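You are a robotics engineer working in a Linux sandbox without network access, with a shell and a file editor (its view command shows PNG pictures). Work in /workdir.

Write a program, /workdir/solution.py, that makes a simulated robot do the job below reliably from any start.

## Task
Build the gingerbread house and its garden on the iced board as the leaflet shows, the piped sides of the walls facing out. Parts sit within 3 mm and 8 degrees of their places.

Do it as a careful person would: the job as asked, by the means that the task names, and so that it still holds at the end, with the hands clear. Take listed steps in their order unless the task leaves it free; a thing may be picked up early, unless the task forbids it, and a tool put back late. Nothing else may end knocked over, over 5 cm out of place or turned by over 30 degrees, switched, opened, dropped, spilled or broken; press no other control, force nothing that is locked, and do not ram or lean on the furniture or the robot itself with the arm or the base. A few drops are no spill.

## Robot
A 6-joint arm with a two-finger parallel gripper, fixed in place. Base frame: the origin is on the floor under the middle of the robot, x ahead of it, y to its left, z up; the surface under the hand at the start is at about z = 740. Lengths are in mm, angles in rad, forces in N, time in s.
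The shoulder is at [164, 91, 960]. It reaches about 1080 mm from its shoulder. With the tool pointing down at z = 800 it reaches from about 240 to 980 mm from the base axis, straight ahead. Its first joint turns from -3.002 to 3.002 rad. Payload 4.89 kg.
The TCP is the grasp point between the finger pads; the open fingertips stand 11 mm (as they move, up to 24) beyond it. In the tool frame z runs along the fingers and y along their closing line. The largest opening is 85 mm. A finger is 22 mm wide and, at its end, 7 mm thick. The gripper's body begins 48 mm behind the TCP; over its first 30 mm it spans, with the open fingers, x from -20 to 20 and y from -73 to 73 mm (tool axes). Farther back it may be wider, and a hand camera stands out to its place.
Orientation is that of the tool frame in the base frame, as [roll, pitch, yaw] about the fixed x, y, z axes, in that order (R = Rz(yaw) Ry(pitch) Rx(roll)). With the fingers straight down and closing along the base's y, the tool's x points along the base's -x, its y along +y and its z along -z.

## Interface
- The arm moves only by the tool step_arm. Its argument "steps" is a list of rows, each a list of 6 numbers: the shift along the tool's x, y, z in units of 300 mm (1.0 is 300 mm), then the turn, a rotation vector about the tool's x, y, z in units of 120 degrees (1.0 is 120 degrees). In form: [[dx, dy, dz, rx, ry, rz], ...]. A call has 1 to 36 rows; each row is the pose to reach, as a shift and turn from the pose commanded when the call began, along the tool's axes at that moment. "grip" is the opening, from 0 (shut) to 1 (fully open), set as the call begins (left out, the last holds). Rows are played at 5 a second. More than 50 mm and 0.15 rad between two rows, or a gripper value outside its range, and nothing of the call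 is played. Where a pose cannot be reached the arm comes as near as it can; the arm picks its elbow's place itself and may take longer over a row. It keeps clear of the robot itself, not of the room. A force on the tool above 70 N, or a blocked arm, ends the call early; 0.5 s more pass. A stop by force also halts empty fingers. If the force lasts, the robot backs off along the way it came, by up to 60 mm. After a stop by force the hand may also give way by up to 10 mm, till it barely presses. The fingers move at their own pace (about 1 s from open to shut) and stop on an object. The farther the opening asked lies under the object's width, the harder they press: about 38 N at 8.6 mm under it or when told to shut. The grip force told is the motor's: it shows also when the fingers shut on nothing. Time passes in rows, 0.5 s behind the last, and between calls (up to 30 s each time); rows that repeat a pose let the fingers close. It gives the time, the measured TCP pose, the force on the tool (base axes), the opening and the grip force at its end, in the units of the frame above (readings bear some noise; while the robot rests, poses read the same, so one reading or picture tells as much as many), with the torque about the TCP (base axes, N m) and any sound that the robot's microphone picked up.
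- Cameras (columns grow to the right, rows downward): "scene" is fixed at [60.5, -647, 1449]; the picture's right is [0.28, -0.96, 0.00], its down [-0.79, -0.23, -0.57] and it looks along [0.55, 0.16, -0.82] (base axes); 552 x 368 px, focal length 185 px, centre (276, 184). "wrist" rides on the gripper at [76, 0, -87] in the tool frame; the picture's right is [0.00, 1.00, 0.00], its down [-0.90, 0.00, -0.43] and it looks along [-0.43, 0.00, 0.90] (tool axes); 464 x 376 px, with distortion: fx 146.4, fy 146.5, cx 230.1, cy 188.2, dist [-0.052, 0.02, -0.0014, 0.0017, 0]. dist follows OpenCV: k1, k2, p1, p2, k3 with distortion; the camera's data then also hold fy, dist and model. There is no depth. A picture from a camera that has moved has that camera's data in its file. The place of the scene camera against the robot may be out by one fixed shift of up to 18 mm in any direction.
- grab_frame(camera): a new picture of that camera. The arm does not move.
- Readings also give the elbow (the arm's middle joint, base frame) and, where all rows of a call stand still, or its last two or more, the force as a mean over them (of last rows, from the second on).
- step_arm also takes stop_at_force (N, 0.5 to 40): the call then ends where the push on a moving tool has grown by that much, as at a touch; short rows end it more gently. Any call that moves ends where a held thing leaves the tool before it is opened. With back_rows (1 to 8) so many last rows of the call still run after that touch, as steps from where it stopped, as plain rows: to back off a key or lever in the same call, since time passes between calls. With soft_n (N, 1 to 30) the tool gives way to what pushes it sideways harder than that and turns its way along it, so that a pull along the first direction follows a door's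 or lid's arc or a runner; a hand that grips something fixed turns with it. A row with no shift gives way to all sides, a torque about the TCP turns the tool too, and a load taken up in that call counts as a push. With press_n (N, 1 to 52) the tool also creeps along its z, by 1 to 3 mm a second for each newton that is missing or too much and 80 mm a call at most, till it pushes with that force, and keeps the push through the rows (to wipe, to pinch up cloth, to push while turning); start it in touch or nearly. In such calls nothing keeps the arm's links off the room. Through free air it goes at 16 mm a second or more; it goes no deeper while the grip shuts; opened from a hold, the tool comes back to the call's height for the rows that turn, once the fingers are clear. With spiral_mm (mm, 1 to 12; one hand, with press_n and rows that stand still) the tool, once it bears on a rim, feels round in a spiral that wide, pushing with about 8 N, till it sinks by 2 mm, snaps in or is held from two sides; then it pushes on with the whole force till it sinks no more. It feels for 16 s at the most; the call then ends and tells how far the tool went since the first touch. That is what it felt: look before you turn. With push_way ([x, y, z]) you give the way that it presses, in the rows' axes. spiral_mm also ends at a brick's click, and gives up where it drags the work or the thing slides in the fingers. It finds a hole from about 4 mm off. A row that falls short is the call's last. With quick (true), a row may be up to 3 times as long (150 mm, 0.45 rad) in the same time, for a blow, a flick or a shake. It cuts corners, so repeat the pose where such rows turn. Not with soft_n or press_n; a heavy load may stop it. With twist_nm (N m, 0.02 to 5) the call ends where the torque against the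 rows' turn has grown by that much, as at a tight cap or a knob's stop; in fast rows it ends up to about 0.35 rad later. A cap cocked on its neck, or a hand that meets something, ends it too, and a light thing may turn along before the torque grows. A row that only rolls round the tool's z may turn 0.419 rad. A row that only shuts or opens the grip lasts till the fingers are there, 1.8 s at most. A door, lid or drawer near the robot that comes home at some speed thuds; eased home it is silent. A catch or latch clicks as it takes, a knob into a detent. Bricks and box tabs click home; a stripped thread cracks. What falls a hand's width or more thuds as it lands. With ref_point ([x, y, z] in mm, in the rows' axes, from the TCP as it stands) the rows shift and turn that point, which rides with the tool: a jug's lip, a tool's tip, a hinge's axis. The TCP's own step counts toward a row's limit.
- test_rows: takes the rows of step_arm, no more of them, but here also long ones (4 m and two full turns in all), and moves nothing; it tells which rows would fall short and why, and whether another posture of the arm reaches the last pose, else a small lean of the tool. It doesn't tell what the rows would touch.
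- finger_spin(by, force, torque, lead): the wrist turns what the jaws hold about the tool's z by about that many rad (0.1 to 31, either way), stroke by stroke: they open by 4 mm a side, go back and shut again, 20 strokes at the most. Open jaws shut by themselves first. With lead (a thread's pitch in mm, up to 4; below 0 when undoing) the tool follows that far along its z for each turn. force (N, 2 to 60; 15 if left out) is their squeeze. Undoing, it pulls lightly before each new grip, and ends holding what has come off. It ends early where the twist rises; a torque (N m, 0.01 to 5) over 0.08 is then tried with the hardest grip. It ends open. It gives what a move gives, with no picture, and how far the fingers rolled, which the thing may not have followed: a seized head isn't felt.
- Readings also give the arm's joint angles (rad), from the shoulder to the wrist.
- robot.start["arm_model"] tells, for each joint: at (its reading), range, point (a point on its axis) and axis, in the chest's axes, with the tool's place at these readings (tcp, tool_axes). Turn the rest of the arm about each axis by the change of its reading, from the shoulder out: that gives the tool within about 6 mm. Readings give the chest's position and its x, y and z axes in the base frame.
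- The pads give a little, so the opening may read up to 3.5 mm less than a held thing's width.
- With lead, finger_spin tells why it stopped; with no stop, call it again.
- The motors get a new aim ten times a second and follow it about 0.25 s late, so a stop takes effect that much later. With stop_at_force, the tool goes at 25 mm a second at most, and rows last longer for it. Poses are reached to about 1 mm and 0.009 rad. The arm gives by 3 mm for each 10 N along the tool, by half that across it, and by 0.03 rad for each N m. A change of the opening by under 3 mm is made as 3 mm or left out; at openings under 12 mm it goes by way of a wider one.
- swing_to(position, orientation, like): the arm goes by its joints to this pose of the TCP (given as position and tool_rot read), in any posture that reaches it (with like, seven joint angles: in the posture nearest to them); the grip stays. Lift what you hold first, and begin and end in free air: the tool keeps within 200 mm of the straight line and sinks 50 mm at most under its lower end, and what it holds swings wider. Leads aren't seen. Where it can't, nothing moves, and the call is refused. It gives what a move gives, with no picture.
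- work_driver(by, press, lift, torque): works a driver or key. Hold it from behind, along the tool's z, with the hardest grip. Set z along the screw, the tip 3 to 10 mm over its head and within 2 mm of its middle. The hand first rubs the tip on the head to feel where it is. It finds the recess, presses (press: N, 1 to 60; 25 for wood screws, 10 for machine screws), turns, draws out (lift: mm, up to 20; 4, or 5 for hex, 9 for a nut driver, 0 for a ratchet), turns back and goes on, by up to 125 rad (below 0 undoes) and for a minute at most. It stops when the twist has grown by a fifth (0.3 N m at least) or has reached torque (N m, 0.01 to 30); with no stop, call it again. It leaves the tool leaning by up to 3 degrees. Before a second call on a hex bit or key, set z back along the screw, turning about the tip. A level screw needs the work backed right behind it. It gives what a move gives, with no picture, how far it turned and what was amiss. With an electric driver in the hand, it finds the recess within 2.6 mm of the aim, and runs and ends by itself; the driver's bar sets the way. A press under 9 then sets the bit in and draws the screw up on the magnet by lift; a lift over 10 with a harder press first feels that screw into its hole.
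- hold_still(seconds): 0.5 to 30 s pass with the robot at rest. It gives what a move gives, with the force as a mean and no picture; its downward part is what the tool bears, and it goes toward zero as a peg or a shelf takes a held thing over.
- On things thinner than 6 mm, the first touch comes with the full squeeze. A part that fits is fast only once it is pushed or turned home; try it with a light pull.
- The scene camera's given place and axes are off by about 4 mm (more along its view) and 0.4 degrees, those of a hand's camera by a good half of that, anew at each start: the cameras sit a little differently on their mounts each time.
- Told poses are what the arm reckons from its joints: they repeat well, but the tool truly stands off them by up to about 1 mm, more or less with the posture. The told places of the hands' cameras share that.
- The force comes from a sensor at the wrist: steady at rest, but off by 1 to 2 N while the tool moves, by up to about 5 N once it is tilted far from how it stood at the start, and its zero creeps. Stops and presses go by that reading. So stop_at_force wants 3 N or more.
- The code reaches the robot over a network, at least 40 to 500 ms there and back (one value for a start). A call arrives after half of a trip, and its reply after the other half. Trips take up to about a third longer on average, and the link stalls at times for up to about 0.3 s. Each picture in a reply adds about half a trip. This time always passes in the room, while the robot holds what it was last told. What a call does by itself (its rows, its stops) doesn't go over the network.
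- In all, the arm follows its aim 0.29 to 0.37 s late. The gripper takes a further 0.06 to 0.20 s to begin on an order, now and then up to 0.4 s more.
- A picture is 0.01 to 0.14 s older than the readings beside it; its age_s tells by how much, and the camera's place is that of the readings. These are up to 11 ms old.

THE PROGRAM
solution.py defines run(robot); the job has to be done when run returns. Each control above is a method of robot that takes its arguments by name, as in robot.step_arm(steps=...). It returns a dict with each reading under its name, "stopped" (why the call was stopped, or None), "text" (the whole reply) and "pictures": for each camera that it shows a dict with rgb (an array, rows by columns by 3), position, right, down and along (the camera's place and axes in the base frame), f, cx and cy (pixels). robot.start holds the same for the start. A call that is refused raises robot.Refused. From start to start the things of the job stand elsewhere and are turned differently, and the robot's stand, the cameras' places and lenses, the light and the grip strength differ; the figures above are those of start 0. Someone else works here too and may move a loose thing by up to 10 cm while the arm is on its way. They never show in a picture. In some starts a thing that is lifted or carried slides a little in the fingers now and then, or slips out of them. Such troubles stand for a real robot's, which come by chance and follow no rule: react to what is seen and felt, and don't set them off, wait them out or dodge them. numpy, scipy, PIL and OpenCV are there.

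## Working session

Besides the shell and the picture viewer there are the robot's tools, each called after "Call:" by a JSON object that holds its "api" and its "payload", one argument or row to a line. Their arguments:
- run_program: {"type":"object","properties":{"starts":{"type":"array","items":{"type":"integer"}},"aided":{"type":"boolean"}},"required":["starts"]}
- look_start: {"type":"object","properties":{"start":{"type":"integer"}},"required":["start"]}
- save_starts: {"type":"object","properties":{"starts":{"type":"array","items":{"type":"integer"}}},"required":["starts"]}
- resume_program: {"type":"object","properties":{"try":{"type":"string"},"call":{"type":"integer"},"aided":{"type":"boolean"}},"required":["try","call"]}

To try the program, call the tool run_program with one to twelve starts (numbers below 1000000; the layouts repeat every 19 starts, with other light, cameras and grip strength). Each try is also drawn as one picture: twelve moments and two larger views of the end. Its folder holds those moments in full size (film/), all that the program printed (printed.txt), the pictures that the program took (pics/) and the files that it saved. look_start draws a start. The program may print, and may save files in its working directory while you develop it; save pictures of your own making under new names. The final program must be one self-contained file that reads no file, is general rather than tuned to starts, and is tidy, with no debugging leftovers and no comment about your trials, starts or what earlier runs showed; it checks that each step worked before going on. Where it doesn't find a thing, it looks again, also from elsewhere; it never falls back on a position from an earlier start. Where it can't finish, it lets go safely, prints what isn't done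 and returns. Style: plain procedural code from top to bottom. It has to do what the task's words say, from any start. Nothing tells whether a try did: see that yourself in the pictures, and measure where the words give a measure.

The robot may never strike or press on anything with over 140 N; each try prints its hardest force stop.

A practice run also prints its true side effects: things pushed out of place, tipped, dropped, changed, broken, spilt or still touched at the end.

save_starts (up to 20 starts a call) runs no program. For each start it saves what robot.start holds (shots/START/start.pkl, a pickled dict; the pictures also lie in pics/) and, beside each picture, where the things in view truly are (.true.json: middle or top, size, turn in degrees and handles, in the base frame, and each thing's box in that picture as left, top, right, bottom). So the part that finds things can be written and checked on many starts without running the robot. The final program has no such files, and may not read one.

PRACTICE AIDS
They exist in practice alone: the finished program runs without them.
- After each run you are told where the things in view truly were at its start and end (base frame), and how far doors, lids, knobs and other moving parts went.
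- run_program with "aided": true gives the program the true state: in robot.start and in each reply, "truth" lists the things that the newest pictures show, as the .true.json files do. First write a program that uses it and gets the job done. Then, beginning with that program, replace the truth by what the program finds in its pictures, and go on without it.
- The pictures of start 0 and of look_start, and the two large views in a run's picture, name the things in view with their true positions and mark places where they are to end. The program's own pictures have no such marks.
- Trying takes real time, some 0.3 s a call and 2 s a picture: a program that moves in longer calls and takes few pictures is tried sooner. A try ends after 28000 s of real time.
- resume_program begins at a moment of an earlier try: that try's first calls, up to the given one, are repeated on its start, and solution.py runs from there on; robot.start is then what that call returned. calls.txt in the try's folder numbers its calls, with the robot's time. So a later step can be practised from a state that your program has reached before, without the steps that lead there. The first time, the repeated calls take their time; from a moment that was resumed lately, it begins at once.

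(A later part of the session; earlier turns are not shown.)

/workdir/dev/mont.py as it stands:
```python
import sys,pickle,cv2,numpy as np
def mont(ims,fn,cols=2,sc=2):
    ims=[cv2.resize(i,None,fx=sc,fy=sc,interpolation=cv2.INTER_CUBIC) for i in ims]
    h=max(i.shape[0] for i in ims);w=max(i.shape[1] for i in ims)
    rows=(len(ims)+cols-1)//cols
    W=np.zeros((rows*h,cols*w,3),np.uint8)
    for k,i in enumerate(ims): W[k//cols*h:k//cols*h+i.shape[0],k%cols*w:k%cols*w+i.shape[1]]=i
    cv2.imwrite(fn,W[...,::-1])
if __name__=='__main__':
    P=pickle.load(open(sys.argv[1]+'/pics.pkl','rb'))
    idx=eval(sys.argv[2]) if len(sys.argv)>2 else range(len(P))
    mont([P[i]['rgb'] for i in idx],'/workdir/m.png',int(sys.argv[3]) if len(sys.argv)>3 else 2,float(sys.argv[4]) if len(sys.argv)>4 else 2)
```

```bash
cd /workdir && cat dev/src/a_model.py dev/src/c_arm.py
```

```text
"""Builds the gingerbread house and its garden from the parts in the two racks.

Lengths are in mm, angles in rad, poses are 4 x 4 matrices in the base frame.
A plate's own frame lies in the middle of its foot, z up, the piped side toward -y.
That of the chimney lies in its middle, that of a lollipop in its ball.
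"""
from functools import lru_cache

import cv2
import numpy as np
from scipy.ndimage import gaussian_filter1d
from scipy.spatial.transform import Rotation

X, Y, Z = np.eye(3)
DEG = np.pi / 180
TABLE = 740.0
RACK_TOP, BOARD_TOP, SLOT_DEPTH = 14.0, 20.0, 10.0
RANDOM = np.random.default_rng(1)
WORLD = []
ROOM = {'away': X, 'leaflet': 5000.0, 'front': -5000.0, 'missing': set(), 'failures': []}
inv = np.linalg.inv


# ---------------------------------------------------------------- poses

def unit(v):
    return np.asarray(v, float) / np.linalg.norm(v)


def heading(angle):
    return np.array([np.cos(angle), np.sin(angle), 0.0])


def frame(position, axes):
    pose = np.eye(4)
    pose[:3, :3], pose[:3, 3] = axes, position
    return pose


def turned(axis, angle):
    return frame((0, 0, 0), Rotation.from_rotvec(np.asarray(axis) * angle).as_matrix())


def at(x=0.0, y=0.0, z=0.0, yaw=0.0):
    return frame((x, y, z), turned(Z, yaw)[:3, :3])


def raised(pose, height):
    return at(z=height) @ pose


def nudges(steps):
    """Poses from rows of a shift and a rotation vector."""
    steps = np.atleast_2d(steps)
    poses = np.tile(np.eye(4), (len(steps), 1, 1))
    poses[:, :3, 3] = steps[:, :3]
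    poses[:, :3, :3] = Rotation.from_rotvec(steps[:, 3:]).as_matrix()
    return poses


def difference(start, end):
    """Shift and rotation vector from one pose to another, in the first one's axes."""
    step = inv(start) @ end
    return np.r_[step[:3, 3], Rotation.from_matrix(step[:3, :3]).as_rotvec()]


def separation(first, second):
    """How far apart two poses are, with a turn counted as the way it makes at the rim of a large part."""
    return np.linalg.norm(difference(first, second) * (1, 1, 1, 60, 60, 60))


def yaw_of(pose):
    return np.arctan2(pose[1, 0], pose[0, 0])


def carry(pose, points):
    return np.asarray(points, float) @ pose[:3, :3].T + pose[:3, 3]


def pointing(position, z, x):
    z = unit(z)
    x = unit(x - z * (x @ z))
    return frame(position, np.column_stack([x, np.cross(z, x), z]))


# ---------------------------------------------------------------- shapes

# The colours of the things, then those of slots and marks.
BROWN, RED, PINK, GREEN, BLUE, GREY, WHITE, DARK, REDDISH, GREENISH = range(10)


def solid(vertices, faces, colour, core, spacing=4.0):
    """A closed mesh, with sample points along its outer edges."""
    vertices = np.asarray(vertices, float)
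    normals = np.array([unit(np.cross(vertices[f], vertices[np.roll(f, -1)]).sum(0)) for f in faces])
    owner = {(a, b): k for k, f in enumerate(faces) for a, b in zip(f, np.roll(f, -1))}
    edges = []
    for (a, b), k in owner.items():
        side, n1, n2 = vertices[b] - vertices[a], normals[k], normals[owner[b, a]]
        if a < b and np.cross(n1, n2) @ side > -1e-6:
            count = int(np.ceil(np.linalg.norm(side) / spacing))
            edges += [np.r_[vertices[a] + side * (i + 0.5) / count, side / count, n1, n2, colour, core]
                      for i in range(count)]
    return {'vertices': vertices, 'faces': faces, 'normals': normals, 'edges': np.array(edges), 'colour': colour}


def distance_map(outline):
    """A function that gives the distance of 2D points from a polygon, negative inside."""
    corner = np.min(outline, 0) - 30
    size = np.ceil((np.max(outline, 0) + 30 - corner) * 4).astype(int)
    mask = cv2.fillPoly(np.zeros(size[::-1], np.uint8), [np.round((outline - corner) * 4).astype(np.int32)], 1)
    distances = (cv2.distanceTransform(1 - mask, cv2.DIST_L2, 5) - cv2.distanceTransform(mask, cv2.DIST_L2, 5)) / 4

    def distance(points):
        u, v = np.clip((points - corner) * 4 + 0.5, 0, size - 1).astype(int).T
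        return distances[v, u]

    return distance


def prism(half, thickness, colour, core=2.0, spacing=4.0):
    """A slab from the right half of its outline, given as x, z from the foot upward."""
    outline = list(half) + [(-x, z) for x, z in half[::-1] if x > 0]
    n = len(outline)
    vertices = [(x, y, z) for y in (-thickness / 2, thickness / 2) for x, z in outline]
    faces = [list(range(n)), list(range(2 * n - 1, n - 1, -1))]
    faces += [[i, i + n, (i + 1) % n + n, (i + 1) % n] for i in range(n)]
    across = distance_map(outline)

    def distance(points):
        beyond = np.array([across(points[:, ::2]), abs(points[:, 1]) - thickness / 2])
        return np.hypot(*np.maximum(beyond, 0)) + np.minimum(beyond.max(0), 0)

    return {**solid(vertices, faces, colour, core, spacing), 'distance': distance, 'outline': np.float32(outline)}


def block(width, depth, low, high, colour, core, spacing=4.0):
    return prism([(width / 2, low), (width / 2, high)], depth, colour, core, spacing)


def lathe(profile, colour, core, n=14):
    vertices = [heading(2 * np.pi * i / n) * r + Z * z for r, z in profile for i in range(n)]
    faces = [list(range(n - 1, -1, -1)), list(range(len(vertices) - n, len(vertices)))]
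    faces += [[k + i, k + (i + 1) % n, k + (i + 1) % n + n, k + i + n]
              for k in range(0, len(vertices) - n, n) for i in range(n)]
    across = distance_map(profile + [(-r, z) for r, z in profile[::-1]])
    return {**solid(vertices, faces, colour, core),
            'distance': lambda points: across(np.c_[np.hypot(points[:, 0], points[:, 1]), points[:, 2]])}


def patch(pose, width, depth, colour, spacing):
    """Edge samples of a rectangle, a slot or a mark, that shows toward the z of its pose."""
    corners = carry(pose, [(a * width / 2, b * depth / 2, 0) for a, b in ((-1, -1), (1, -1), (1, 1), (-1, 1))])
    edges = solid(corners, [[0, 1, 2, 3], [3, 2, 1, 0]], colour, min(2.0, depth / 2), spacing)['edges']
    for normals in (edges[:, 6:9], edges[:, 9:12]):
        normals[normals @ pose[:3, 2] < 0] = 0
    return edges


def arc(radius, z, first, last, n):
    return [(radius * np.cos(a), z + radius * np.sin(a)) for a in np.linspace(first, last, n) * DEG]


GABLE = [(34.5, 0), (34.5, 28.5), (41.5, 28.5), (41.5, 0), (52, 0), (52, 32.5), (65.5, 48), (59.5, 53), (55, 47.3),
         (3.6, 90), (3.6, 79.5)]
PLATES = {
    'wall': ([(56, 0), (56, 66), (43.5, 66), (43.5, 38), (36.5, 38), (36.5, 66)], BROWN),
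    'window gable': (GABLE, BROWN),
    'doorway gable': (arc(12, 27, 75, 0, 4) + [(12, 0)] + GABLE, BROWN),
    'door': ([(12, 0)] + arc(12, 38, 0, 78, 5), BROWN),
    'ridge': ([(36.5, 0), (36.5, 7), (43.5, 7), (43.5, 0), (58, 0), (58, 37), (10.5, 37), (10.5, 32)], BROWN),
    'forked tree': ([(15, 0), (15, 10), (30, 10), (21, 32), (23.5, 32), (15, 52), (17.5, 52), (9, 70), (3.5, 70),
                     (3.5, 40)], GREEN),
    'pointed tree': ([(3.5, 30), (3.5, 0), (30, 0), (21, 22), (23.5, 22), (15, 42), (17.5, 42), (0, 80)], GREEN),
    'man': ([(12, 0), (12, 10), (14.5, 15), (9, 32), (9, 38.5), (19, 40), (21, 44.5), (16, 50.5)]
            + arc(10, 57.5, -40, 78, 6), BROWN),
    'snowman': ([(10, 0)] + arc(14.5, 25, -46, 68, 7) + arc(10, 48, -50, 45, 5) + [(7, 63)], WHITE),
    'fence': ([(40, 0), (40, 31), (34, 38), (28, 31), (28, 25), (23, 25), (23, 31), (17, 38), (11, 31), (11, 25),
               (6, 25), (6, 31), (0, 38)], BROWN),
}
SHAPES = {name: [prism(half, 6, colour)] for name, (half, colour) in PLATES.items()}
SHAPES.update({
    'roof': [block(116, 66, 0, 6, BROWN, 6), lathe([(8.7, 6), (7.5, 14), (5, 21)], RED, 5)],
    'chimney': [prism([(3.5, -7.5), (3.5, -14.5), (5.5, -17.5), (10, -17.5), (10, 13.5)], 18, BROWN, 3, 3.0),
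                block(22, 20, 13.5, 17.5, WHITE, 2, 3.0)],
    'lollipop': [lathe(arc(9, 0, -78, 78, 8), PINK, 5), lathe([(2, -41), (2, -9)], WHITE, 2, 8)],
    'board': [block(300, 240, 0, BOARD_TOP, WHITE, 40, 20.0), block(320, 260, 0, 4, WHITE, 40, 400.0)],
    'grey rack': [block(260, 300, 0, RACK_TOP, GREY, 15, 12.0)],
    'blue rack': [block(260, 300, 0, RACK_TOP, BLUE, 15, 12.0)],
})
EDGES = {name: np.vstack([body['edges'] for body in bodies]) for name, bodies in SHAPES.items()}
EDGES['snowman'] = np.vstack([EDGES['snowman']] + [
    patch(at(0, 3 * side, z) @ turned(X, -side * np.pi / 2), *mark, 2.0) for side in (1, -1)
    for z, *mark in ((58.6, 13, 2.4, REDDISH), (40.4, 13, 2.4, REDDISH), (31.1, 4, 4, GREENISH), (21.6, 4, 4, GREENISH))])
CORNERS = {name: np.vstack([body['vertices'] for body in bodies]) for name, bodies in SHAPES.items()}
SKINS = {name: np.vstack([CORNERS[name], EDGES[name][:, :3]]) for name in SHAPES}
PIPED = ('wall', 'window gable', 'doorway gable')

# Where each plate stands in its rack.
SHARED_SLOTS = {'wall': (55, 55), 'fence': (65, 0), 'man': (-35, 0), 'pointed tree': (-85, 55), 'forked tree': (-85, 115)}
RACK_SLOTS = {
    'grey rack': {**SHARED_SLOTS, 'window gable': (50, 115), 'ridge': (55, -50), 'snowman': (-100, 0)},
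    'blue rack': {**{name: (-x, y) for name, (x, y) in SHARED_SLOTS.items()}, 'doorway gable': (-50, 115), 'door': (100, 0)},
}

# The slots and holes of the racks and the board: x, y, length along x, length along y.
SLOTS = {rack: [(x, y, 2 * max(a for a, z in PLATES[name][0] if z == 0) + 1, 7) for name, (x, y) in places.items()]
         + [(-85 if rack == 'grey rack' else 85, -110, 5, 5)] for rack, places in RACK_SLOTS.items()}
SLOTS['board'] = [(-38, 50, 7, 113), (38, 50, 7, 113), (-110, 60, 31, 7), (110, 60, 31, 7), (19, -14, 7, 25),
                  (-75, -45, 25, 7), (62, -45, 25, 7), (112, -30, 21, 7), (-95, -100, 81, 7), (95, -100, 81, 7),
                  (-26, -100, 5, 5), (26, -100, 5, 5)]
TOPS = {'board': BOARD_TOP, 'grey rack': RACK_TOP, 'blue rack': RACK_TOP}
SLOT_EDGES = {name: np.vstack([patch(at(x, y, TOPS[name]), width, depth, DARK, 8.0) for x, y, width, depth in slots])
              for name, slots in SLOTS.items()}


def centroid(name):
    """Where a part balances, in its own frame."""
    if name not in PLATES:
        return 3 * Z if name == 'roof' else 0 * Z
    moments = cv2.moments(SHAPES[name][0]['outline'])
    return Z * moments['m01'] / moments['m00']


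# ---------------------------------------------------------------- what stands where


def new_thing(name, pose, base=None):
    """Enters a thing into the world. With a base, it moves along with that rack or board."""
    thing = {'name': name, 'pose': pose, 'base': base}
    WORLD.append(thing)
    return thing


def forget(thing):
    WORLD[:] = [other for other in WORLD if other is not thing and other['base'] is not thing]


def bases():
    return [thing for thing in WORLD if thing['name'] in SLOTS]


def racks():
    return [thing for thing in WORLD if thing['name'] in RACK_SLOTS]


def in_rack(thing):
    return any(thing['base'] is rack for rack in racks())


def nearest_base(point):
    return min(bases(), key=lambda base: np.linalg.norm((base['pose'][:3, 3] - point)[:2]))


def support_heights(points):
    """Heights of the table, rack or board under points."""
    heights = np.full(len(points), TABLE)
    for base in bases():
        top = SHAPES[base['name']][0]['vertices'].max(0)
        heights[(abs(carry(inv(base['pose']), points)[:, :2]) < top[:2]).all(1)] = TABLE + top[2]
    return heights


def ground(points):
    """Heights of the table under points, or of the leaflet that leans back from it."""
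    return TABLE + np.clip(2 * (points @ ROOM['away'] - ROOM['leaflet']), 0, 290)


def corners_of(thing):
    return carry(thing['pose'], CORNERS[thing['name']])


def middle_of(thing):
    return carry(thing['pose'], centroid(thing['name']))


def riders(base):
    return [thing for thing in WORLD if thing['base'] is base]


def put(thing, pose):
    step = pose @ inv(thing['pose'])
    for rider in riders(thing):
        rider['pose'] = step @ rider['pose']
    thing['pose'] = pose


def edges_with_riders(base):
    """Edge samples of a rack or the board and of all that stands in it, in its own frame."""
    rows = [EDGES[base['name']]]
    for rider in riders(base):
        pose, edges = inv(base['pose']) @ rider['pose'], EDGES[rider['name']].copy()
        edges[:, :12] = (edges[:, :12].reshape(-1, 3) @ pose[:3, :3].T).reshape(-1, 12)
        edges[:, :3] += pose[:3, 3]
        rows.append(edges)
    return np.vstack(rows)


# ---------------------------------------------------------------- the arm

SHOULDER = np.array([60.0, 0.0, 960.0])
CAMERA_ON_HAND = np.array([76.0, 0.0, -87.0])
LONGEST_SLIDE = 30.0
BALL = np.array([heading(turn * DEG) * np.cos(rise * DEG) + Z * np.sin(rise * DEG)
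                 for rise in (-80, -55, -28, 0) for turn in range(0, 360, 30)])

# The last readings, the commanded pose (aim), the held part, its pose in the tool's frame (grip) and its goal.
ARM = {'held': None}


class Failed(Exception):
    """A step could not be done."""


class Dropped(Exception):
    """The held part has left the fingers."""


def wrist(position, z):
    """The axes of the fifth and the fourth joint, how far the arm is stretched, and the wrist's radius."""
    centre = position - 242 * z - SHOULDER
    radius = np.hypot(centre[0], centre[1])
    side = heading(np.arctan2(centre[1], centre[0]) - np.arcsin(134 / max(radius, 135)) + np.pi / 2)
    out = unit(np.cross(z, side))
    return out, side, np.linalg.norm(centre - 134 * side - 100 * out), radius


def roll_of(pose):
    """The last joint's angle, whose range ends near 0 and a full turn less a little."""
    out = wrist(pose[:3, 3], pose[:3, 2])[0]
    return np.arctan2(np.cross(out, pose[:3, 2]) @ pose[:3, 0], out @ pose[:3, 0]) % (2 * np.pi)


def reachable(pose):
    """Tells whether the arm gets to a pose, within its joints' ranges and without meeting the robot's body."""
    out, side, stretch, radius = wrist(pose[:3, 3], pose[:3, 2])
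    low = pose[2, 3] - 242 * pose[2, 2] - 100 * out[2] < SHOULDER[2] - 85
    return ((280 if low else 185) < stretch < 805 and radius > 260 and np.arctan2(side[1], side[0]) > -16 * DEG
            and abs(roll_of(pose) - np.pi) < 166 * DEG and pose[2, 2] < -0.4)


def bearing(point):
    return np.arctan2(point[1] - SHOULDER[1], point[0] - SHOULDER[0])


def between(start, end, step, count=None):
    """Rows from one pose to another: the TCP goes straight, and the last joint stays within its range."""
    rolls = roll_of(start), roll_of(end)

    def part_way(share):
        position = start[:3, 3] + (end[:3, 3] - start[:3, 3]) * share
        z = unit(start[:3, 2] + (end[:3, 2] - start[:3, 2]) * share)
        out, roll = wrist(position, z)[0], rolls[0] + (rolls[1] - rolls[0]) * share
        return pointing(position, z, np.cos(roll) * out + np.sin(roll) * np.cross(out, z))

    if not count:
        marks = [part_way(share) for share in np.linspace(0, 1, 9)]
        turn = 8 * max(np.linalg.norm(difference(a, b)[3:]) for a, b in zip(marks, marks[1:]))
        count = max(1, int(np.ceil(max(np.linalg.norm(end[:3, 3] - start[:3, 3]) / step, turn / 0.138))))
    return [part_way((k + 1) / count) for k in range(count)]


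def take_reading(reply):
    ARM['pose'] = frame(reply['position'], Rotation.from_euler('xyz', reply['tool_rot']).as_matrix())
    ARM['opening'], ARM['squeeze'], ARM['stopped'] = reply['opening'], reply['finger_force'], reply.get('stopped') or ''


def reset_aim():
    ARM['aim'], ARM['doubt'] = ARM['pose'], np.diag([0.3, 0.3, 0.3, 0.002, 0.002, 0.002]) ** 2


def track_aim(aim, free):
    """Keeps the estimate of the commanded pose, from which all rows count, true to the readings in free air."""
    step = inv(ARM['aim']) @ aim
    back = step[:3, :3].T
    lever = np.block([[back, -back @ np.cross(np.eye(3), step[:3, 3])], [np.zeros((3, 3)), back]])
    doubt = lever @ ARM['doubt'] @ lever.T + np.diag([0.04, 0.04, 0.04, 1e-4, 1e-4, 1e-4]) ** 2
    if free:
        gain = doubt @ inv(doubt + np.diag([0.5, 0.5, 0.5, 0.004, 0.004, 0.004]) ** 2)
        aim, doubt = aim @ nudges(gain @ difference(aim, ARM['pose']))[0], doubt - gain @ doubt
    ARM['aim'], ARM['doubt'] = aim, doubt


def check_hold():
    if ARM['held'] and (ARM['opening'] < 1.5 or ARM['squeeze'] < 1.2):
        raise Dropped


def play(robot, poses, free=False, **options):
    """Plays poses as rows. Tells whether all were played."""
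    for first in range(0, len(poses), 36):
        batch = poses[first:first + 36]
        rows = [(difference(ARM['aim'], pose) / ([300] * 3 + [120 * DEG] * 3)).tolist() for pose in batch]
        take_reading(robot.step_arm(steps=rows, **options))
        miss, way = difference(batch[-1], ARM['pose']), difference(ARM['aim'], batch[-1])
        reached = not ARM['stopped'] and np.linalg.norm(miss[:3]) < (4 if free else 12) and np.linalg.norm(miss[3:]) < 0.08
        if reached:
            track_aim(batch[-1], free and first + 36 >= len(poses))
        elif "row's line" in ARM['stopped']:
            share = difference(ARM['aim'], ARM['pose'])[:3] @ way[:3] / (way[:3] @ way[:3])
            track_aim(ARM['aim'] @ nudges(way * share)[0], False)
            ARM['doubt'] += np.diag([0.2, 0.2, 0.2, 0, 0, 0]) ** 2
        else:
            reset_aim()
        check_hold()
        if 'left the tool' in ARM['stopped']:
            # The fingers are not holding any less than they should, so the way goes on from the nearest row.
            row = first + np.argmin([separation(ARM['pose'], pose) for pose in batch])
            return play(robot, poses[row:], free, **options)
        if not reached:
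            return False
    return True


def move(robot, *targets, step=45.0, rest=1, free=False, **options):
    poses = []
    for target in targets:
        poses += between(poses[-1] if poses else ARM['aim'], target, step)
    return play(robot, poses + poses[-1:] * rest, free, **options)


def set_fingers(robot, opening):
    play(robot, [ARM['aim']] * 3, grip=min(opening / 85, 1))


def tip_length(opening):
    """How far the fingertips stand beyond the TCP."""
    return 24.5 - 57.15 * (1 - np.sqrt(1 - (opening / 114.3 - 0.1) ** 2))


@lru_cache(maxsize=None)
def hand_points(opening):
    """Points on the skin of the fingers, the gripper and its camera, in the tool's frame."""
    half, tip = opening / 2, tip_length(opening)
    sections = [(tip - back, 11, half, half + 7) for back in (0, 3, 6, 10, 14, 18, 23, 28, 33, 38)]
    sections += [(tip - back, 7.5, half + 7, half + y)
                 for back, y in ((4, 9.5), (6.5, 12), (9, 13.5), (13, 14), (18, 14), (23, 14), (28, 14.5), (33, 15), (38, 18))]
    sections += [(z, 20, 0, min(73, half + y))
                 for z, y in ((tip - 44, 24), (-28, 31), (-34, 36), (-41, 42), (-48, 48), (-55, 55), (-62, 62), (-70, 64), (-78, 66))]
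    points = [(x, side * y, z) for z, width, near, far in sections for side in (-1, 1)
              for x in np.linspace(-width, width, 5) for y in np.linspace(near, far, 3 + int(far - near) // 10)]
    points += [heading(a) * r + Z * z for z, r in ((-80, 40), (-100, 42), (-125, 42), (-150, 45), (-190, 50))
               for a in np.arange(18) * 20 * DEG]
    points += [CAMERA_ON_HAND + (x, y, z) for x in (-30, -18, -5, 6, 18) for y in (-22, -11, 0, 11, 22) for z in (-30, 8)]
    return np.array(points)


def wrist_points(tool):
    """Points on the underside of the wrist's joints, with the tool at this pose."""
    out, side = wrist(tool[:3, 3], tool[:3, 2])[:2]
    centre = tool[:3, 3] - 242 * tool[:3, 2]
    joints = [centre + a * out + b * side for a, b in ((20, 0), (-40, 0), (-100, 15), (-100, -65), (-100, -145))]
    return np.vstack([joint + 48 * BALL for joint in joints])


def distance_from(bodies, points):
    """The least distance of these points from the bodies, negative inside, 25 at the most."""
    least = 25.0
    for body in bodies:
        near = ((points > body['vertices'].min(0) - least) & (points < body['vertices'].max(0) + least)).all(1)
        if near.any():
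            least = min(least, body['distance'](points[near]).min())
        if least < 0:
            break
    return least


def clearance(points, *ignored):
    """The least distance of these points from the table and from all things."""
    least = (points[:, 2] - ground(points)).min()
    low, high = points.min(0) - 25, points.max(0) + 25
    for thing in WORLD:
        corners = corners_of(thing)
        if least > 0 and (corners.max(0) > low).all() and (corners.min(0) < high).all() and all(thing is not i for i in ignored):
            least = min(least, distance_from(SHAPES[thing['name']], carry(inv(thing['pose']), points)))
    return least


def map_cell(points):
    return np.clip(points[..., :2] / 4 + 350.5, 0, 699).astype(np.int32)


def skyline(ignored):
    """A map of how high things stand on the table, each widened by a margin."""
    heights = np.full((700, 700), TABLE + BOARD_TOP, np.float32)
    shapes = [corners_of(thing) for thing in WORLD if thing is not ignored]
    for corners in sorted(shapes, key=lambda corners: corners[:, 2].max()):
        cv2.fillConvexPoly(heights, cv2.convexHull(map_cell(corners)), max(corners[:, 2].max(), TABLE + BOARD_TOP))
    return cv2.dilate(heights, np.ones((7, 7), np.uint8)).T


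def height_over(heights, points):
    return (points[:, 2] - np.maximum(heights[tuple(map_cell(points).T)], ground(points))).min()


def headroom():
    """How far to keep over all that is known: more while a part is missing, which may lie on top of it."""
    return 50 if ROOM['missing'] else 12


def overhead(pose, height):
    """The pose lifted to that height, drawn in toward the robot where the arm is too short for it."""
    pose = raised(pose, max(0, height - pose[2, 3]))
    while wrist(pose[:3, 3], pose[:3, 2])[2] > 808:
        pose = at(*unit((SHOULDER - pose[:3, 3]) * (1, 1, 0)) * 4) @ pose
    return pose


def route(start, end, opening):
    """Rows that go up, across and down again, as high as the hand and what it holds need to pass over everything."""
    points = [hand_points(round(ARM['opening'])), hand_points(round(opening))]
    if ARM['held']:
        points += [carry(ARM['grip'], SKINS[ARM['held']['name']]) + Z * slid for slid in (0, LONGEST_SLIDE)]
    points, heights = np.vstack(points), skyline(ARM['held'])
    rows = [start] + between(start, end, 40)
    fine = [start] + [pose for a, b in zip(rows, rows[1:]) for pose in between(a, b, 0, 4)]
    needs = [pose[2, 3] + headroom() - height_over(heights, np.vstack([carry(pose, points), wrist_points(pose)])) for pose in fine]
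    levels = np.array([max(*needs[max(0, 4 * k - 4):4 * k + 5], pose[2, 3]) for k, pose in enumerate(rows)])
    levels = np.minimum(np.maximum.accumulate(levels), np.maximum.accumulate(levels[::-1])[::-1])
    stops = [overhead(pose, level) for pose, level in zip(rows, levels)]
    poses = [start]
    for k, stop in enumerate(stops + [end]):
        if separation(poses[-1], stop) > 0.5:
            poses += between(poses[-1], stop, 48) + [stop] * (k == 0 or k == len(stops) - 1)
    return poses[1:]


def travel(robot, target, opening=None):
    """Goes to a pose in free air, over everything on the way. Tells whether it got there."""
    options = {} if opening is None else {'grip': opening / 85}
    for _ in range(2):
        poses = route(ARM['aim'], target, ARM['opening'] if opening is None else opening)
        while poses and np.allclose(poses[-1], target, atol=1e-6):
            poses.pop()
        if play(robot, poses + [target] * 3, True, **options):
            return True
        outward = at(*12 * heading(bearing(ARM['aim'][:3, 3]))) @ ARM['aim']
        move(robot, overhead(outward, outward[2, 3] + 30))
    return False


def snap(robot):
    return make_view(robot.grab_frame(camera='wrist')['pictures']['wrist'])


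def viewpoint(eye, azimuth):
    """A pose that has the camera at eye, looking down, on that side of the tool or as near to it as can be reached."""
    outward = unit((eye - SHOULDER) * (1, 1, 0))
    inward = unit((SHOULDER + 550 * heading(max(bearing(eye), -60 * DEG)) - eye) * (1, 1, 0))
    hand = hand_points(round(ARM['opening']))
    hand = np.vstack([hand, hand + (headroom() - 12) * Z])
    for pull in range(0, 500, 30):
        for lean in (0, 0.2):
            for change in (0, 180, 25, -25, 155, -155, 55, -55, 90, -90):
                pose = pointing((0, 0, 0), outward * lean - Z, heading(azimuth + change * DEG))
                pose[:3, 3] = eye + inward * pull - pose[:3, :3] @ CAMERA_ON_HAND
                while reachable(pose):
                    if clearance(carry(pose, hand)) > 12:
                        return pose
                    pose = raised(pose, 10)
    raise Failed('a place to look from is out of reach')


def look(robot, eye, azimuth):
    travel(robot, viewpoint(eye, azimuth))
    return snap(robot)


def look_twice(robot, spot, height, azimuth, aside=55):
    """Two pictures from above a spot, one from either side of the line through it along the azimuth."""
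    azimuth += np.pi * (heading(azimuth) @ ARM['aim'][:3, 0] < 0)
    eyes = [np.r_[spot[:2], height] + aside * heading(azimuth + side * np.pi / 2) for side in (1, -1)]
    return [look(robot, eye, azimuth) for eye in sorted(eyes, key=lambda eye: np.linalg.norm(eye - ARM['aim'][:3, 3]))]
```

```bash
cd /workdir && cat dev/src/d_find.py; cat dev/off.py; cat dev/t_flat.py
```

```text
# ---------------------------------------------------------------- finding the board and the racks

# How far a pose may be off: on the table, anywhere, and standing in a slot.
FLAT = np.array([1, 1, 1e-4, 1e-6, 1e-6, 0.01])
FREE = np.array([1, 1, 1, 0.05, 0.05, 0.05])
IN_SLOT = np.array([1.5, 0.6, 0.1, 0.04, 0.002, 0.01])


def flat_poses(centre, radius, step, yaws):
    span = np.arange(-radius, radius + 1, step)
    x, y, yaw = (a.ravel() for a in np.meshgrid(span, span, yaws))
    return nudges(np.c_[centre[0] + x, centre[1] + y, TABLE + 0 * x, 0 * x, 0 * x, yaw][np.hypot(x, y) <= radius])


def fit_base(base, views, doubt):
    """Fits the board by its slots, a rack also by its outline and what stands in it. Tells whether it is there."""
    edges, before = SLOT_EDGES[base['name']], base['pose']
    if base['name'] != 'board':
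        edges = np.vstack([edges, edges_with_riders(base)])
    if refine(base, views, FLAT * doubt, edges) > 0.25:
        return True
    put(base, before)
    return False


def search_base(base, views, centre, radius):
    """Looks for the board or a rack around a point. Tells whether it is there."""
    poses, before = flat_poses(centre, radius, 14, np.arange(45) * 8 * DEG), base['pose']
    for other in bases():
        if other is not base:
            poses = poses[np.linalg.norm(poses[:, :2, 3] - other['pose'][:2, 3], axis=1) > 230]
    edges = edges_with_riders(base)
    if base['name'] == 'board':
        edges = np.vstack([edges, SLOT_EDGES['board']])
    pose = search(edges, views, poses, FLAT * 7, 14)[0]
    turns = np.array([pose @ at(yaw=k * np.pi / 2) for k in range(4)])
    pose, score = max((search(edges, views, turn @ nudges(RANDOM.normal(size=(300, 6)) * FLAT * 4), FLAT * 3, 4, 8)
                       for turn in turns), key=lambda result: result[1])
    put(base, pose)
    if score > 0.12 and fit_base(base, views, 5):
        return True
    put(base, before)
    return False


def look_over(robot, spot):
    """A wide view of the table around a spot, from high up on the robot's side."""
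    return look(robot, np.r_[spot[:2], TABLE + 400] - 90 * heading(bearing(spot)), bearing(spot) + np.pi)


def find_again(robot, base):
    """Looks from high up for a rack or the board that is not where it was. Tells whether it was found."""
    return search_base(base, [look_over(robot, base['pose'][:3, 3])], base['pose'][:3, 3], 140)


def find_board(robot):
    """Finds the board, and learns from it the camera's true mount and the colour of white."""
    board = new_thing('board', at())
    scene = make_view(robot.start['pictures']['scene'])
    guess = search(SHAPES['board'][0]['edges'], [scene], flat_poses(SHOULDER, 900, 30, np.arange(12) * 15 * DEG),
                   FLAT * 14, 25, 60)[0]
    ahead = bearing(ARM['pose'][:3, 3])
    for spot in [guess[:3, 3]] + [SHOULDER + 620 * heading(ahead + turn * DEG) for turn in (0, -35, 35, -70, 70)]:
        overview = look_over(robot, spot)
        if not search_base(board, [overview], spot, 260):
            continue
        icing = carry(board['pose'], RANDOM.uniform((-130, -100, BOARD_TOP), (130, 100, BOARD_TOP), (500, 3)))
        white = np.median(overview['rgb'][index(overview, project(overview, icing))], 0)
        EYE['white'], EYE['mount'] = white / white[0], np.eye(4)
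        overview['maps'] = colour_maps(overview['rgb'])
        centre, views = board['pose'][:3, 3], []
        for turn, height in ((140, 190), (80, 260), (20, 190), (290, 190), (230, 260), (185, 190)):
            azimuth = bearing(centre) + turn * DEG
            views.append(look(robot, centre + Z * height + 20 * heading(azimuth), azimuth))
        if refine(board, views, FLAT * 10, SLOT_EDGES['board'], (5, 4, 3, 2, 1.5, 1.5), calibrate=True) > 0.6:
            return board, [overview] + views
    raise Failed('the board was not found')


def find_rack(robot, name, board, views):
    """Finds a rack with the plates in it, and adds the pictures taken of it to the views."""
    rack = new_thing(name, at(z=TABLE))
    for part, (x, y) in RACK_SLOTS[name].items():
        new_thing(part, at(x, y, TABLE + RACK_TOP - SLOT_DEPTH), rack)
    centre = board['pose'][:3, 3]
    for turn in (None, -30, 30, 0):
        wide = views[0] if turn is None else look_over(robot, SHOULDER + 640 * heading(bearing(centre) + turn * DEG))
        if search_base(rack, [wide], centre, 520):
            near = [look(robot, carry(rack['pose'], (x, y, 260)), yaw_of(rack['pose'])) for x, y in ((110, -70), (-30, -20))]
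            if fit_base(rack, near, 5):
                views += near
                return
    raise Failed(f'the {name} was not found')


def fence_off_leaflet():
    """Marks off the table: the leaflet may begin right behind the farthest thing, the edge is a little before the racks."""
    first, second = (rack['pose'][:3, 3] for rack in racks())
    away = unit(np.cross(Z, second - first))
    ROOM['away'] = away * np.sign(away @ (first - SHOULDER))
    ROOM['front'] = min((corners_of(base) @ ROOM['away']).min() for base in bases()) - 80
    ROOM['leaflet'] = max((corners_of(thing) @ ROOM['away']).max() for thing in WORLD) + 35


# ---------------------------------------------------------------- finding the parts

def colour_mask(view, name):
    """Where a view has a part's colour. The snowman shows as a pale spot, on the icing by its red marks."""
    maps = view['maps']
    if name != 'snowman':
        return maps[SHAPES[name][0]['colour']] > 0.5
    pale, red = (cv2.morphologyEx(maps[colour], cv2.MORPH_TOPHAT, np.ones((size, size), np.uint8))
                 for colour, size in ((WHITE, 31), (REDDISH, 7)))
    icing = cv2.blur(np.float32(render(view, bases())[1] == WHITE), (5, 5))
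    return (red > 0.5) & (icing > 0.99) | (pale > 0.7) & (maps[GREY] > 0.5) & (icing < 0.01)


def resting_attitudes(name):
    """The ways a part lies on a level top, apart from turns about the vertical."""
    if name in PLATES:
        return [turned(X, np.pi / 2), turned(X, -np.pi / 2)]
    if name == 'chimney':
        return [at()] + [turned(axis, np.pi / 2) for axis in (X, -X, Y, -Y)]
    return [at()] if name == 'roof' else [turned(X, 80.2 * DEG)]


def unexplained(view, thing):
    """The view with all known parts but this one masked out."""
    known = render(view, [other for other in WORLD if other is not thing and other['name'] not in SLOTS])[1] >= 0
    return {**view, 'open': view['open'] & (cv2.dilate(known.astype(np.uint8), np.ones((5, 5), np.uint8)) == 0)}


def patches(view, name):
    """Patches that a part could account for, by colour and size: the middle's pixel and place of each."""
    sizes = np.sort(np.ptp(CORNERS[name], axis=0))
    least = 4 if name == 'snowman' else 0.04 * sizes[1] * sizes[2]
    mask = (colour_mask(view, name) & view['open']).astype(np.uint8)
    _, _, stats, middles = cv2.connectedComponentsWithStats(cv2.morphologyEx(mask, cv2.MORPH_CLOSE, np.ones((5, 5), np.uint8)))
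    found = []
    for stat, middle in zip(stats[1:], middles[1:]):
        point = at_height(view, middle, TABLE + 22)
        area = stat[4] * (carry(inv(camera(view)), point)[2] / view['lens'][0, 0]) ** 2
        in_range = point @ ROOM['away'] > ROOM['front'] and (name not in PLATES or ground(point) == TABLE)
        if least < area < 3 * sizes[1] * sizes[2] and in_range and np.linalg.norm(point - nearest_base(point)['pose'][:3, 3]) < 400:
            found.append((middle, point))
    return found


def likely_poses(name, view, pixel, count=16000):
    """Random poses that put a part at a pixel, most of them resting on what is under it."""
    resting = np.array(resting_attitudes(name))
    poses = nudges(np.c_[np.zeros((count, 5)), RANDOM.uniform(-np.pi, np.pi, count)]) @ resting[RANDOM.integers(len(resting), size=count)]
    tumbled = RANDOM.random(count) < 0.65
    poses[tumbled, :3, :3] = Rotation.from_quat(RANDOM.normal(size=(tumbled.sum(), 4))).as_matrix()
    lift = -(poses[:, 2, :3] @ (CORNERS[name] - centroid(name)).T).min(1)
    lift += tumbled * (RANDOM.random(count) < 0.3) * RANDOM.uniform(-10, 120, count)
    eye, point = camera(view)[:3, 3], at_height(view, pixel, TABLE + 22)
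    scatter = RANDOM.normal(size=(count, 3)) * (1, 1, 0) * RANDOM.uniform(2, 11, (count, 1))
    heights = support_heights(point + scatter) + lift
    middles = eye + (point - eye) * ((heights - eye[2]) / (point[2] - eye[2]))[:, None] + scatter
    poses[:, :3, 3] = middles - poses[:, :3, :3] @ centroid(name)
    return poses


def sightings(name, views, thing=None):
    """Poses at which a part of this kind seems to lie, the likeliest first; near the thing, if one is given."""
    views = [unexplained(view, thing) for view in views]
    edges = SHAPES[name][0]['edges'] if name == 'lollipop' else EDGES[name]
    seeds = sorted(((np.linalg.norm(point - camera(view)[:3, 3]), pixel, point, view)
                    for view in views for pixel, point in patches(view, name)), key=lambda seed: seed[0])
    tried, found = [], []
    for _, pixel, point, view in seeds:
        far_off = thing and np.linalg.norm((point - middle_of(thing))[:2]) > 80
        if far_off or len(tried) > 11 or any(np.linalg.norm(point - other) < 12 for other in tried):
            continue
        tried.append(point)
        witnesses = [other for other in views if other is view or other['open'][index(other, project(other, point))]]
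        witnesses = views if thing else sorted(witnesses, key=lambda other: np.linalg.norm(camera(other)[:3, 3] - point))[:4]
        pose, score = search(edges, witnesses, likely_poses(name, view, pixel), FREE * (2.5, 2.5, 2.5, 1.6, 1.6, 1.6), 5, 40,
                             at(*centroid(name)))
        if name == 'snowman':
            score = min(score + 0.1, 2 * marks_shown(pose, witnesses))
        found.append((pose, score * len(witnesses) / (len(witnesses) + 0.3)))
    poses = [pose for pose, score in sorted(found, key=lambda result: -result[1]) if score > 0.12]
    return [pose for k, pose in enumerate(poses) if all(np.linalg.norm(pose[:3, 3] - other[:3, 3]) > 12 for other in poses[:k])]


def levelled(thing):
    """The pose of a part that lies nearly flat on the table, a rack or the board, squared up; else None."""
    name, pose = thing['name'], thing['pose'].copy()
    up = max((attitude[2, :3] for attitude in resting_attitudes(name)), key=lambda up: up @ pose[2, :3])
    if up @ pose[2, :3] < np.cos((4 if name in PLATES or name == 'roof' else 8) * DEG):
        return None
    middle = middle_of(thing)
    pose[:3, :3] = turned(np.cross(pose[:3, :3] @ up, Z), 1)[:3, :3] @ pose[:3, :3]
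    pose[:3, 3] = middle - pose[:3, :3] @ centroid(name)
    gap = carry(pose, CORNERS[name])[:, 2].min() - support_heights([middle])[0]
    return raised(pose, -gap) if -3 < gap < (4 if name == 'lollipop' else 3) else None


def fit_lollipop(lollipop, views):
    """Fits the ball, then the stick: in a hole if there is one under it, else wherever it shows."""
    ball, stick = (body['edges'] for body in SHAPES['lollipop'])
    share = refine(lollipop, views, FREE * (4, 4, 4, 1e-4, 1e-4, 1e-4), ball)
    centre = lollipop['pose'][:3, 3]
    for foot in holes():
        if np.linalg.norm(centre - foot - 41 * Z) < 7:
            seated = np.linalg.norm(centre - foot) < 43
            lollipop['pose'] = pointing(foot + 41 * unit(centre - foot) if seated else centre, centre - foot, X)
            return share
    poses = np.array([at(*centre, yaw * DEG) @ turned(X, tilt * DEG) for yaw in range(0, 360, 5) for tilt in range(35, 175, 4)])
    tips = centre - 41 * poses[:, :3, 2]
    lollipop['pose'] = search(stick, views, poses[tips[:, 2] > support_heights(tips) - 1.5], FREE * (0.1, 0.1, 0.1, 1, 1, 0), 2, 12)[0]
    share = min(share, refine(lollipop, views, FREE * (1, 1, 1, 1, 1, 1e-4)))
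    centre, axis = lollipop['pose'][:3, 3], lollipop['pose'][:3, 2]
    lollipop['pose'] = pointing(centre, axis, np.cross(Z, axis))
    return share


def holes():
    """The floors of the holes for lollipops."""
    return [carry(base['pose'], (x, y, TOPS[base['name']] - SLOT_DEPTH))
            for base in bases() for x, y, width, depth in SLOTS[base['name']] if width == depth]


def fit_loose(thing, views):
    """Fits a part whose pose is roughly known. Gives how well it fits, from 0 to 1."""
    if thing['name'] == 'lollipop':
        share = fit_lollipop(thing, views)
    else:
        share = refine(thing, views, FREE * 4, reaches=(4, 3, 2, 1.5, 1.5))
    free, level = thing['pose'], levelled(thing)
    if level is not None:
        thing['pose'] = level
        level_share = refine(thing, views, FLAT * (2, 2, 1, 1, 1, 5), pivot=inv(level) @ at(*middle_of(thing)), reaches=(2, 1.5, 1.5))
        if level_share < (0.6 if thing['name'] == 'lollipop' else 0.88) * share:
            thing['pose'] = free
        share = max(share, level_share)
    return share * (ramp(marks_shown(thing['pose'], views), 0.1, 0.3) if thing['name'] == 'snowman' else coverage(thing, views))


def look_alikes(name, pose):
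    """A pose and the other one in which the part looks much the same."""
    if name in PLATES:
        return [pose, pose @ at(z=CORNERS[name][:, 2].max()) @ turned(Y, np.pi)]
    return [pose, pose @ at(yaw=np.pi / 2)] if name == 'chimney' else [pose]


def close_views(robot, thing, azimuth):
    """Two pictures of a thing; at a slant for the snowman's marks, and for what would else have the roofs behind it."""
    top = corners_of(thing)[:, 2].max()
    if thing['name'] == 'snowman' and not in_rack(thing) or thing['name'] in ('ridge', 'chimney') and top > TABLE + 115:
        return look_twice(robot, middle_of(thing), max(top + 85, TABLE + 150), azimuth, 90)
    return look_twice(robot, middle_of(thing), max(top + 130, TABLE + 175), azimuth)


def stand_in_slot(plate, views):
    """If a plate stands upright in a slot of a rack, it becomes one of that rack's plates."""
    rack = nearest_base(plate['pose'][:3, 3])
    pose = inv(rack['pose']) @ plate['pose']
    x, y, z = pose[:3, 3]
    for slot_x, slot_y, length, _ in SLOTS[rack['name']] if rack['name'] in RACK_SLOTS else []:
        if pose[2, 2] > 0.98 and abs(pose[0, 0]) > 0.997 and abs(x - slot_x) < length / 2 and np.hypot(y - slot_y, z - RACK_TOP + SLOT_DEPTH) < 3:
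            plate['base'] = rack
            plate['pose'] = rack['pose'] @ at(x, slot_y, RACK_TOP - SLOT_DEPTH, np.pi * (pose[0, 0] < 0))
            refine(plate, views, IN_SLOT, pivot=at())


def piping(plate, views, side):
    """The share of a standing plate's face, on that side along its y, that is not bare biscuit."""
    body = SHAPES[plate['name']][0]
    points = RANDOM.uniform((-60, 0, 14), (60, 0, 90), (3000, 3))
    points = carry(plate['pose'], points[body['distance'](points) < -2.9] + 3 * side * Y)
    bare = [1.0]
    for view in views:
        if carry(inv(plate['pose']), camera(view)[:3, 3])[1] * side > 25:
            seen = carry(inv(camera(view)), points)
            places = index(view, pixels(view, seen))
            bare += list(view['maps'][BROWN][places][view['open'][places] & (render(view, WORLD)[0][places] > seen[:, 2] - 8)])
    return 1 - np.mean(bare)


def face_by_piping(plate, views):
    """Turns the pose of a standing plate that is piped on one side only, if that side shows at its back."""
    if plate['name'] in PIPED and plate['pose'][2, 2] > 0.95 and piping(plate, views, 1) > piping(plate, views, -1) + 0.1:
        plate['pose'] = plate['pose'] @ at(yaw=np.pi)


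def examine(robot, name, guess):
    """Takes a close look for a part near a guessed pose. Enters it into the world and gives it, if it is there."""
    thing, views = new_thing(name, guess), []
    for turn in (90, 0):
        views += close_views(robot, thing, yaw_of(nearest_base(guess[:3, 3])['pose']) + turn * DEG)
        results = []
        for start in [thing['pose']] + sightings(name, views, thing)[:2]:
            for thing['pose'] in look_alikes(name, start):
                results.append((fit_loose(thing, views), thing['pose']))
        score, thing['pose'] = max(results, key=lambda result: result[0])
        if name not in PLATES and score > 0.45 and (name == 'lollipop' or levelled(thing) is not None):
            return thing
    if score < 0.25:
        forget(thing)
        return None
    if name in PLATES:
        stand_in_slot(thing, views)
        face_by_piping(thing, views)
    return thing


def seek(robot, name, spot):
    """Looks for a part around a spot, then over each rack and the board. Gives it, or None."""
    yaw = yaw_of(nearest_base(spot)['pose'])
    ROOM['missing'].add(name)
    elsewhere = sorted((carry(base['pose'], (0, y, 0)) for base in bases() for y in (-150, 50)),
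                       key=lambda place: np.linalg.norm(place - spot))
    for place, turn in [(spot, 90), (spot, 0)] + [(place, 90) for place in elsewhere]:
        views = look_twice(robot, place, TABLE + 290, yaw + turn * DEG)
        for guess in sightings(name, views)[:2]:
            thing = examine(robot, name, guess)
            if thing:
                ROOM['missing'].discard(name)
                return thing
    return None


def find_loose(robot, name, count, views):
    """Enters up to count loose parts of a kind into the world: sighted in the views and confirmed from close by."""
    found = []
    for guess in sightings(name, views)[:count + 2]:
        if len(found) < count and all(np.linalg.norm(guess[:3, 3] - other['pose'][:3, 3]) > 18 for other in found):
            found += filter(None, [examine(robot, name, guess)])
    for _ in range(count - len(found)):
        seek(robot, name, carry(racks()[0]['pose'], (0, -150, 0)))


def confirm(robot, thing):
    """Looks whether a part stands in its rack or on the board as believed, and corrects its pose."""
    name, base = thing['name'], thing['base']
    azimuth = yaw_of(thing['pose'] if name in PLATES else base['pose'] @ at(yaw=np.pi / 2))
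    views = close_views(robot, thing, azimuth)
    if not fit_base(base, views, 2):
        find_again(robot, base)
        views = close_views(robot, thing, azimuth)
        fit_base(base, views, 4)
    if name == 'lollipop':
        share = fit_lollipop(thing, views)
    elif base['name'] == 'board':
        share = refine(thing, views, FREE * (1.5, 1.5, 1.5, 0.6, 0.3, 0.4))
    else:
        share = refine(thing, views, IN_SLOT, pivot=at())
    if in_rack(thing):
        face_by_piping(thing, views)
    return share > 0.2 and coverage(thing, views) > 0.4


def still_there(thing, view):
    """Tells whether a view shows a part at its believed pose, by its colour or by its outline."""
    return coverage(thing, [view]) > 0.35 or refine(thing, [view], FREE * 0.01, reaches=(1.5,)) > 0.35


def locate(robot, thing):
    """Finds a part anew: where it is believed to be, or else wherever it is. Gives it, or None."""
    name, believed = thing['name'], thing['pose']
    if thing['base'] and confirm(robot, thing):
        return thing
    forget(thing)
    return examine(robot, name, believed) or seek(robot, name, believed[:3, 3])


import glob,pickle,sys,os,json,time
sys.path.insert(0,'/workdir/dev')
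from mont import mont
exec(''.join(open(f).read() for f in sorted(glob.glob('/workdir/dev/src/[a-z]_*.py'))))
np.set_printoptions(precision=2,suppress=True,linewidth=170)
def P(T):
    z=T[:3,2];return '(%.1f,%.1f,%.1f yaw %.1f tilt %.1f)'%(*T[:3,3],np.degrees(yaw_of(T)),np.degrees(np.arccos(np.clip(z[2],-1,1))))
def load(run):
    global L
    L=pickle.load(open(glob.glob(f'/workdir/runs/{run}*/log.pkl')[0],'rb'));EYE.update(L['eye']);setworld(L['world']);return L
def setworld(w):
    WORLD[:]=[]
    for e in w: new_thing(e[0],e[1])
    for t,e in zip(WORLD,w):
        if len(e)>2: t['base']=e[2] and named(e[2])[0]; continue
        for b in bases():
            q=carry(inv(b['pose']),t['pose'][:3,3])
            if t['name'] in PLATES and abs(q[0])<150 and abs(q[1])<140 and q[2]<25: t['base']=b
    if len(racks())==2: fence_off_leaflet()
def at_pic(n): setworld(L['calls'][n-1][4])
def pics(): return [i+1 for i,c in enumerate(L['calls']) if c[2].get('pictures')]
def pic(n):
    p=dict(list(L['calls'][n-1][2]['pictures'].values())[0]);p['rgb']=cv2.imdecode(p['rgb'],1);return p
def V(n):
    v=make_view(pic(n));v['n']=n;return v
def named(n): return [t for t in WORLD if t['name']==n]
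def draw(v,things=None,sc=2,around=None,size=120,gain=1.0):
    im=cv2.resize(np.clip(v['rgb']*gain,0,255).astype(np.uint8),None,fx=sc,fy=sc,interpolation=cv2.INTER_CUBIC)
    D=render(v,WORLD)[0]
    for t in (WORLD if things is None else things):
        e=np.vstack([EDGES[t['name']],SLOT_EDGES[t['name']]]) if t['name'] in SLOTS else EDGES[t['name']]
        u,n,l,d=(a[0] for a in outline(e,v,t['pose'][None]))
        k=(l>0)&(D[index(v,u+2*n)]>d-6)
        for q in (u[k]+.5)*sc-.5:
            if abs(q).max()<1e4: cv2.circle(im,tuple(np.round(q*16).astype(int)),8 if sc<4 else 14,(0,255,255),-1,cv2.LINE_AA,4)
    if around is not None:
        c=(project(v,np.array(around,float))+.5)*sc;im=cv2.getRectSubPix(im,(int(size*sc),int(size*sc)),tuple(map(float,np.round(c)+.5)))
    cv2.putText(im,str(v.get('n','')),(3,14),0,.5,(255,255,0),1)
    return im
def show(ims,cols=2,fn='m.png'): mont(ims,'/workdir/'+fn,cols,1)
def classes(v):
    col=np.array([[140,70,20],[255,0,0],[255,100,200],[0,200,0],[0,100,255],[150,150,150]])
    return np.clip(np.einsum('khw,kc->hwc',v['maps'][:6],col),0,255).astype(np.uint8)
def orth(v,T,z,w,h,res=.5,grid=10):
    x,y=np.meshgrid(np.arange(-w/2,w/2,res)+res/2,np.arange(h/2,-h/2,-res)-res/2)
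    m=project(v,carry(T,np.stack([x,y,x*0+z],-1))).astype(np.float32)
    im=np.clip(cv2.remap(v['rgb'],m,None,cv2.INTER_CUBIC),0,255).astype(np.uint8)
    if grid:
        for gx in np.arange(-w/2,w/2,grid):
            for gy in np.arange(-h/2,h/2,grid):
                i,j=int(round((h/2-gy)/res)),int(round((gx+w/2)/res));im[i-1:i+1,j-1:j+1]=(255,255,0) if gx%50==0 or gy%50==0 else (0,255,255)
    return im
def why(tool,width,thing):
    h=skyline(thing); pts=carry(tool,np.vstack([swept_hand(width),hand_points(width)]))
    near=sorted((round(distance_from(SHAPES[o['name']],carry(inv(o['pose']),pts)),1),o['name']) for o in WORLD if o is not thing)[:2]
    return dict(reach=[reachable(p) for p in (tool,raised(tool,25),tool@at(z=-40))],stretch=np.round(wrist(tool[:3,3],tool[:3,2])[2:]),roll=round(roll_of(tool)/DEG),wrist=round(height_over(h,wrist_points(tool))),ground=round((pts[:,2]-ground(pts)).min(),1),near=near)
def start_world(r):
    load(r); f=[f for f in L['fits'] if f['name']=='wall'][0]; setworld(f['world'])
    for t in named('lollipop'):
        c,a=t['pose'][:3,3],t['pose'][:3,2]
        if a[2]<.95:
            t['pose']=pointing(c,a,np.cross(Z,a)); l=levelled(t)
            if l is not None: t['pose']=l
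    return named('board')[0]
def calls(a,b):
    for i,(k,kw,q,aim,w) in list(enumerate(L['calls'],1))[a-1:b]:
        if k=='grab_frame': print(i,'pic');continue
        print(i,k,len(kw.get('steps',[])),{x:(round(y*85,1) if x=='grip' else y) for x,y in kw.items() if x!='steps'},'t',q['time_s'],q['position'],'F',q['force'],'o',q['opening'],q['finger_force'],(q.get('stopped') or '')[:50])
def plan_world(k):
    p=[p for p in L['plans'] if p['n']==k][0]; setworld(p['world'])
    return [t for t in named(p['name']) if np.allclose(t['pose'],p['pose'])][0]
def PL(p): return p and 'cost %.1f w %d tips %s appr %s lean %.0f->%.0f goal %s'%(p['cost'],p['width'],carry(p['hand'],(0,0,tip_length(p['width']))).round(1),p['hand'][:3,2].round(2),np.degrees(np.arccos(min(1,-p['tool'][2,2]))),np.degrees(np.arccos(min(1,-(p['goal']@p['hand'])[2,2]))),P(p['goal']))
def chain(t,goal,n=5,quiet=False):
    out=[]
    for k in range(n):
        t0=time.time(); fence_off_leaflet(); p,d=choose_plan(t,goal,0); out.append(p)
        if not quiet: print('  %.0fs'%(time.time()-t0),d,PL(p))
        if d or not p: return d,out
        t['pose']=own_frame(t['name'],p['goal']); t['base']=None
        if t['name'] in PLATES and t['pose'][2,2]>.99: t['base']=nearest_base(t['pose'][:3,3])
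    return False,out
def track(word):
    """prints when the true places of the things named so change"""
    known=[]
    for i,c in enumerate(L['calls'],1):
        for t in c[2].get('truth',[]):
            if word in t['name']:
                p=np.array(t['centre'])
                if not any(np.linalg.norm(p-k)<4 for k in known): known.append(p);print(' ',i,t['name'],p,t['yaw'],t.get('tilt'))
exec(open('dev/off.py').read())
R=np.random.default_rng(int(sys.argv[2]))
for step in map(int,sys.argv[3:]):
    name,place,gates=LEAFLET[step]
    for rep in range(2):
        board=start_world(sys.argv[1]); used=[]
        for n,p,g in LEAFLET[:step+1]:
            t=min([t for t in named(n) if not any(t is u for u in used)],key=lambda s:np.linalg.norm(s['pose'][:3,3]-carry(board['pose'],p[:3,3]))); used.append(t); t['pose']=board['pose']@p; t['base']=board
        t['base']=None
        while True:
            b=bases()[R.integers(3)]; q=carry(b['pose'],(R.uniform(-160,160),R.uniform(-190,0),0)); q[2]=support_heights([q])[0]+3
            t['pose']=at(*q,R.uniform(0,7))@resting_attitudes(name)[R.integers(2)]@at(*-centroid(name))
            if freedom(t,t['pose'])>20 and clearance(carry(raised(t['pose'],1),SKINS[name]),t)>0: break
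        out=[]
        for k in range(5):
            t0=time.time(); p,d=choose_plan(t,board['pose']@place,0)
            if not p: out.append('NONE %.0fs'%(time.time()-t0)); break
            lean=np.degrees(np.arccos(min(1,abs(p['pinch'][1,2]))))
            out.append('r%d w%.0f l%.0f c%.0f>%s %.0fs'%(p['rough'],p['width'],lean,p['cost'],'goal' if d else 'up' if p['goal'][2,2]>.99 else 'flat' if abs(p['goal'][2,1])>.99 else 'side',time.time()-t0))
            if d: break
            t['pose']=p['goal']; t['base']=nearest_base(t['pose'][:3,3]) if t['pose'][2,2]>.99 else None
        print(name,'z%.0f'%q[2],' | '.join(out),flush=True)
```

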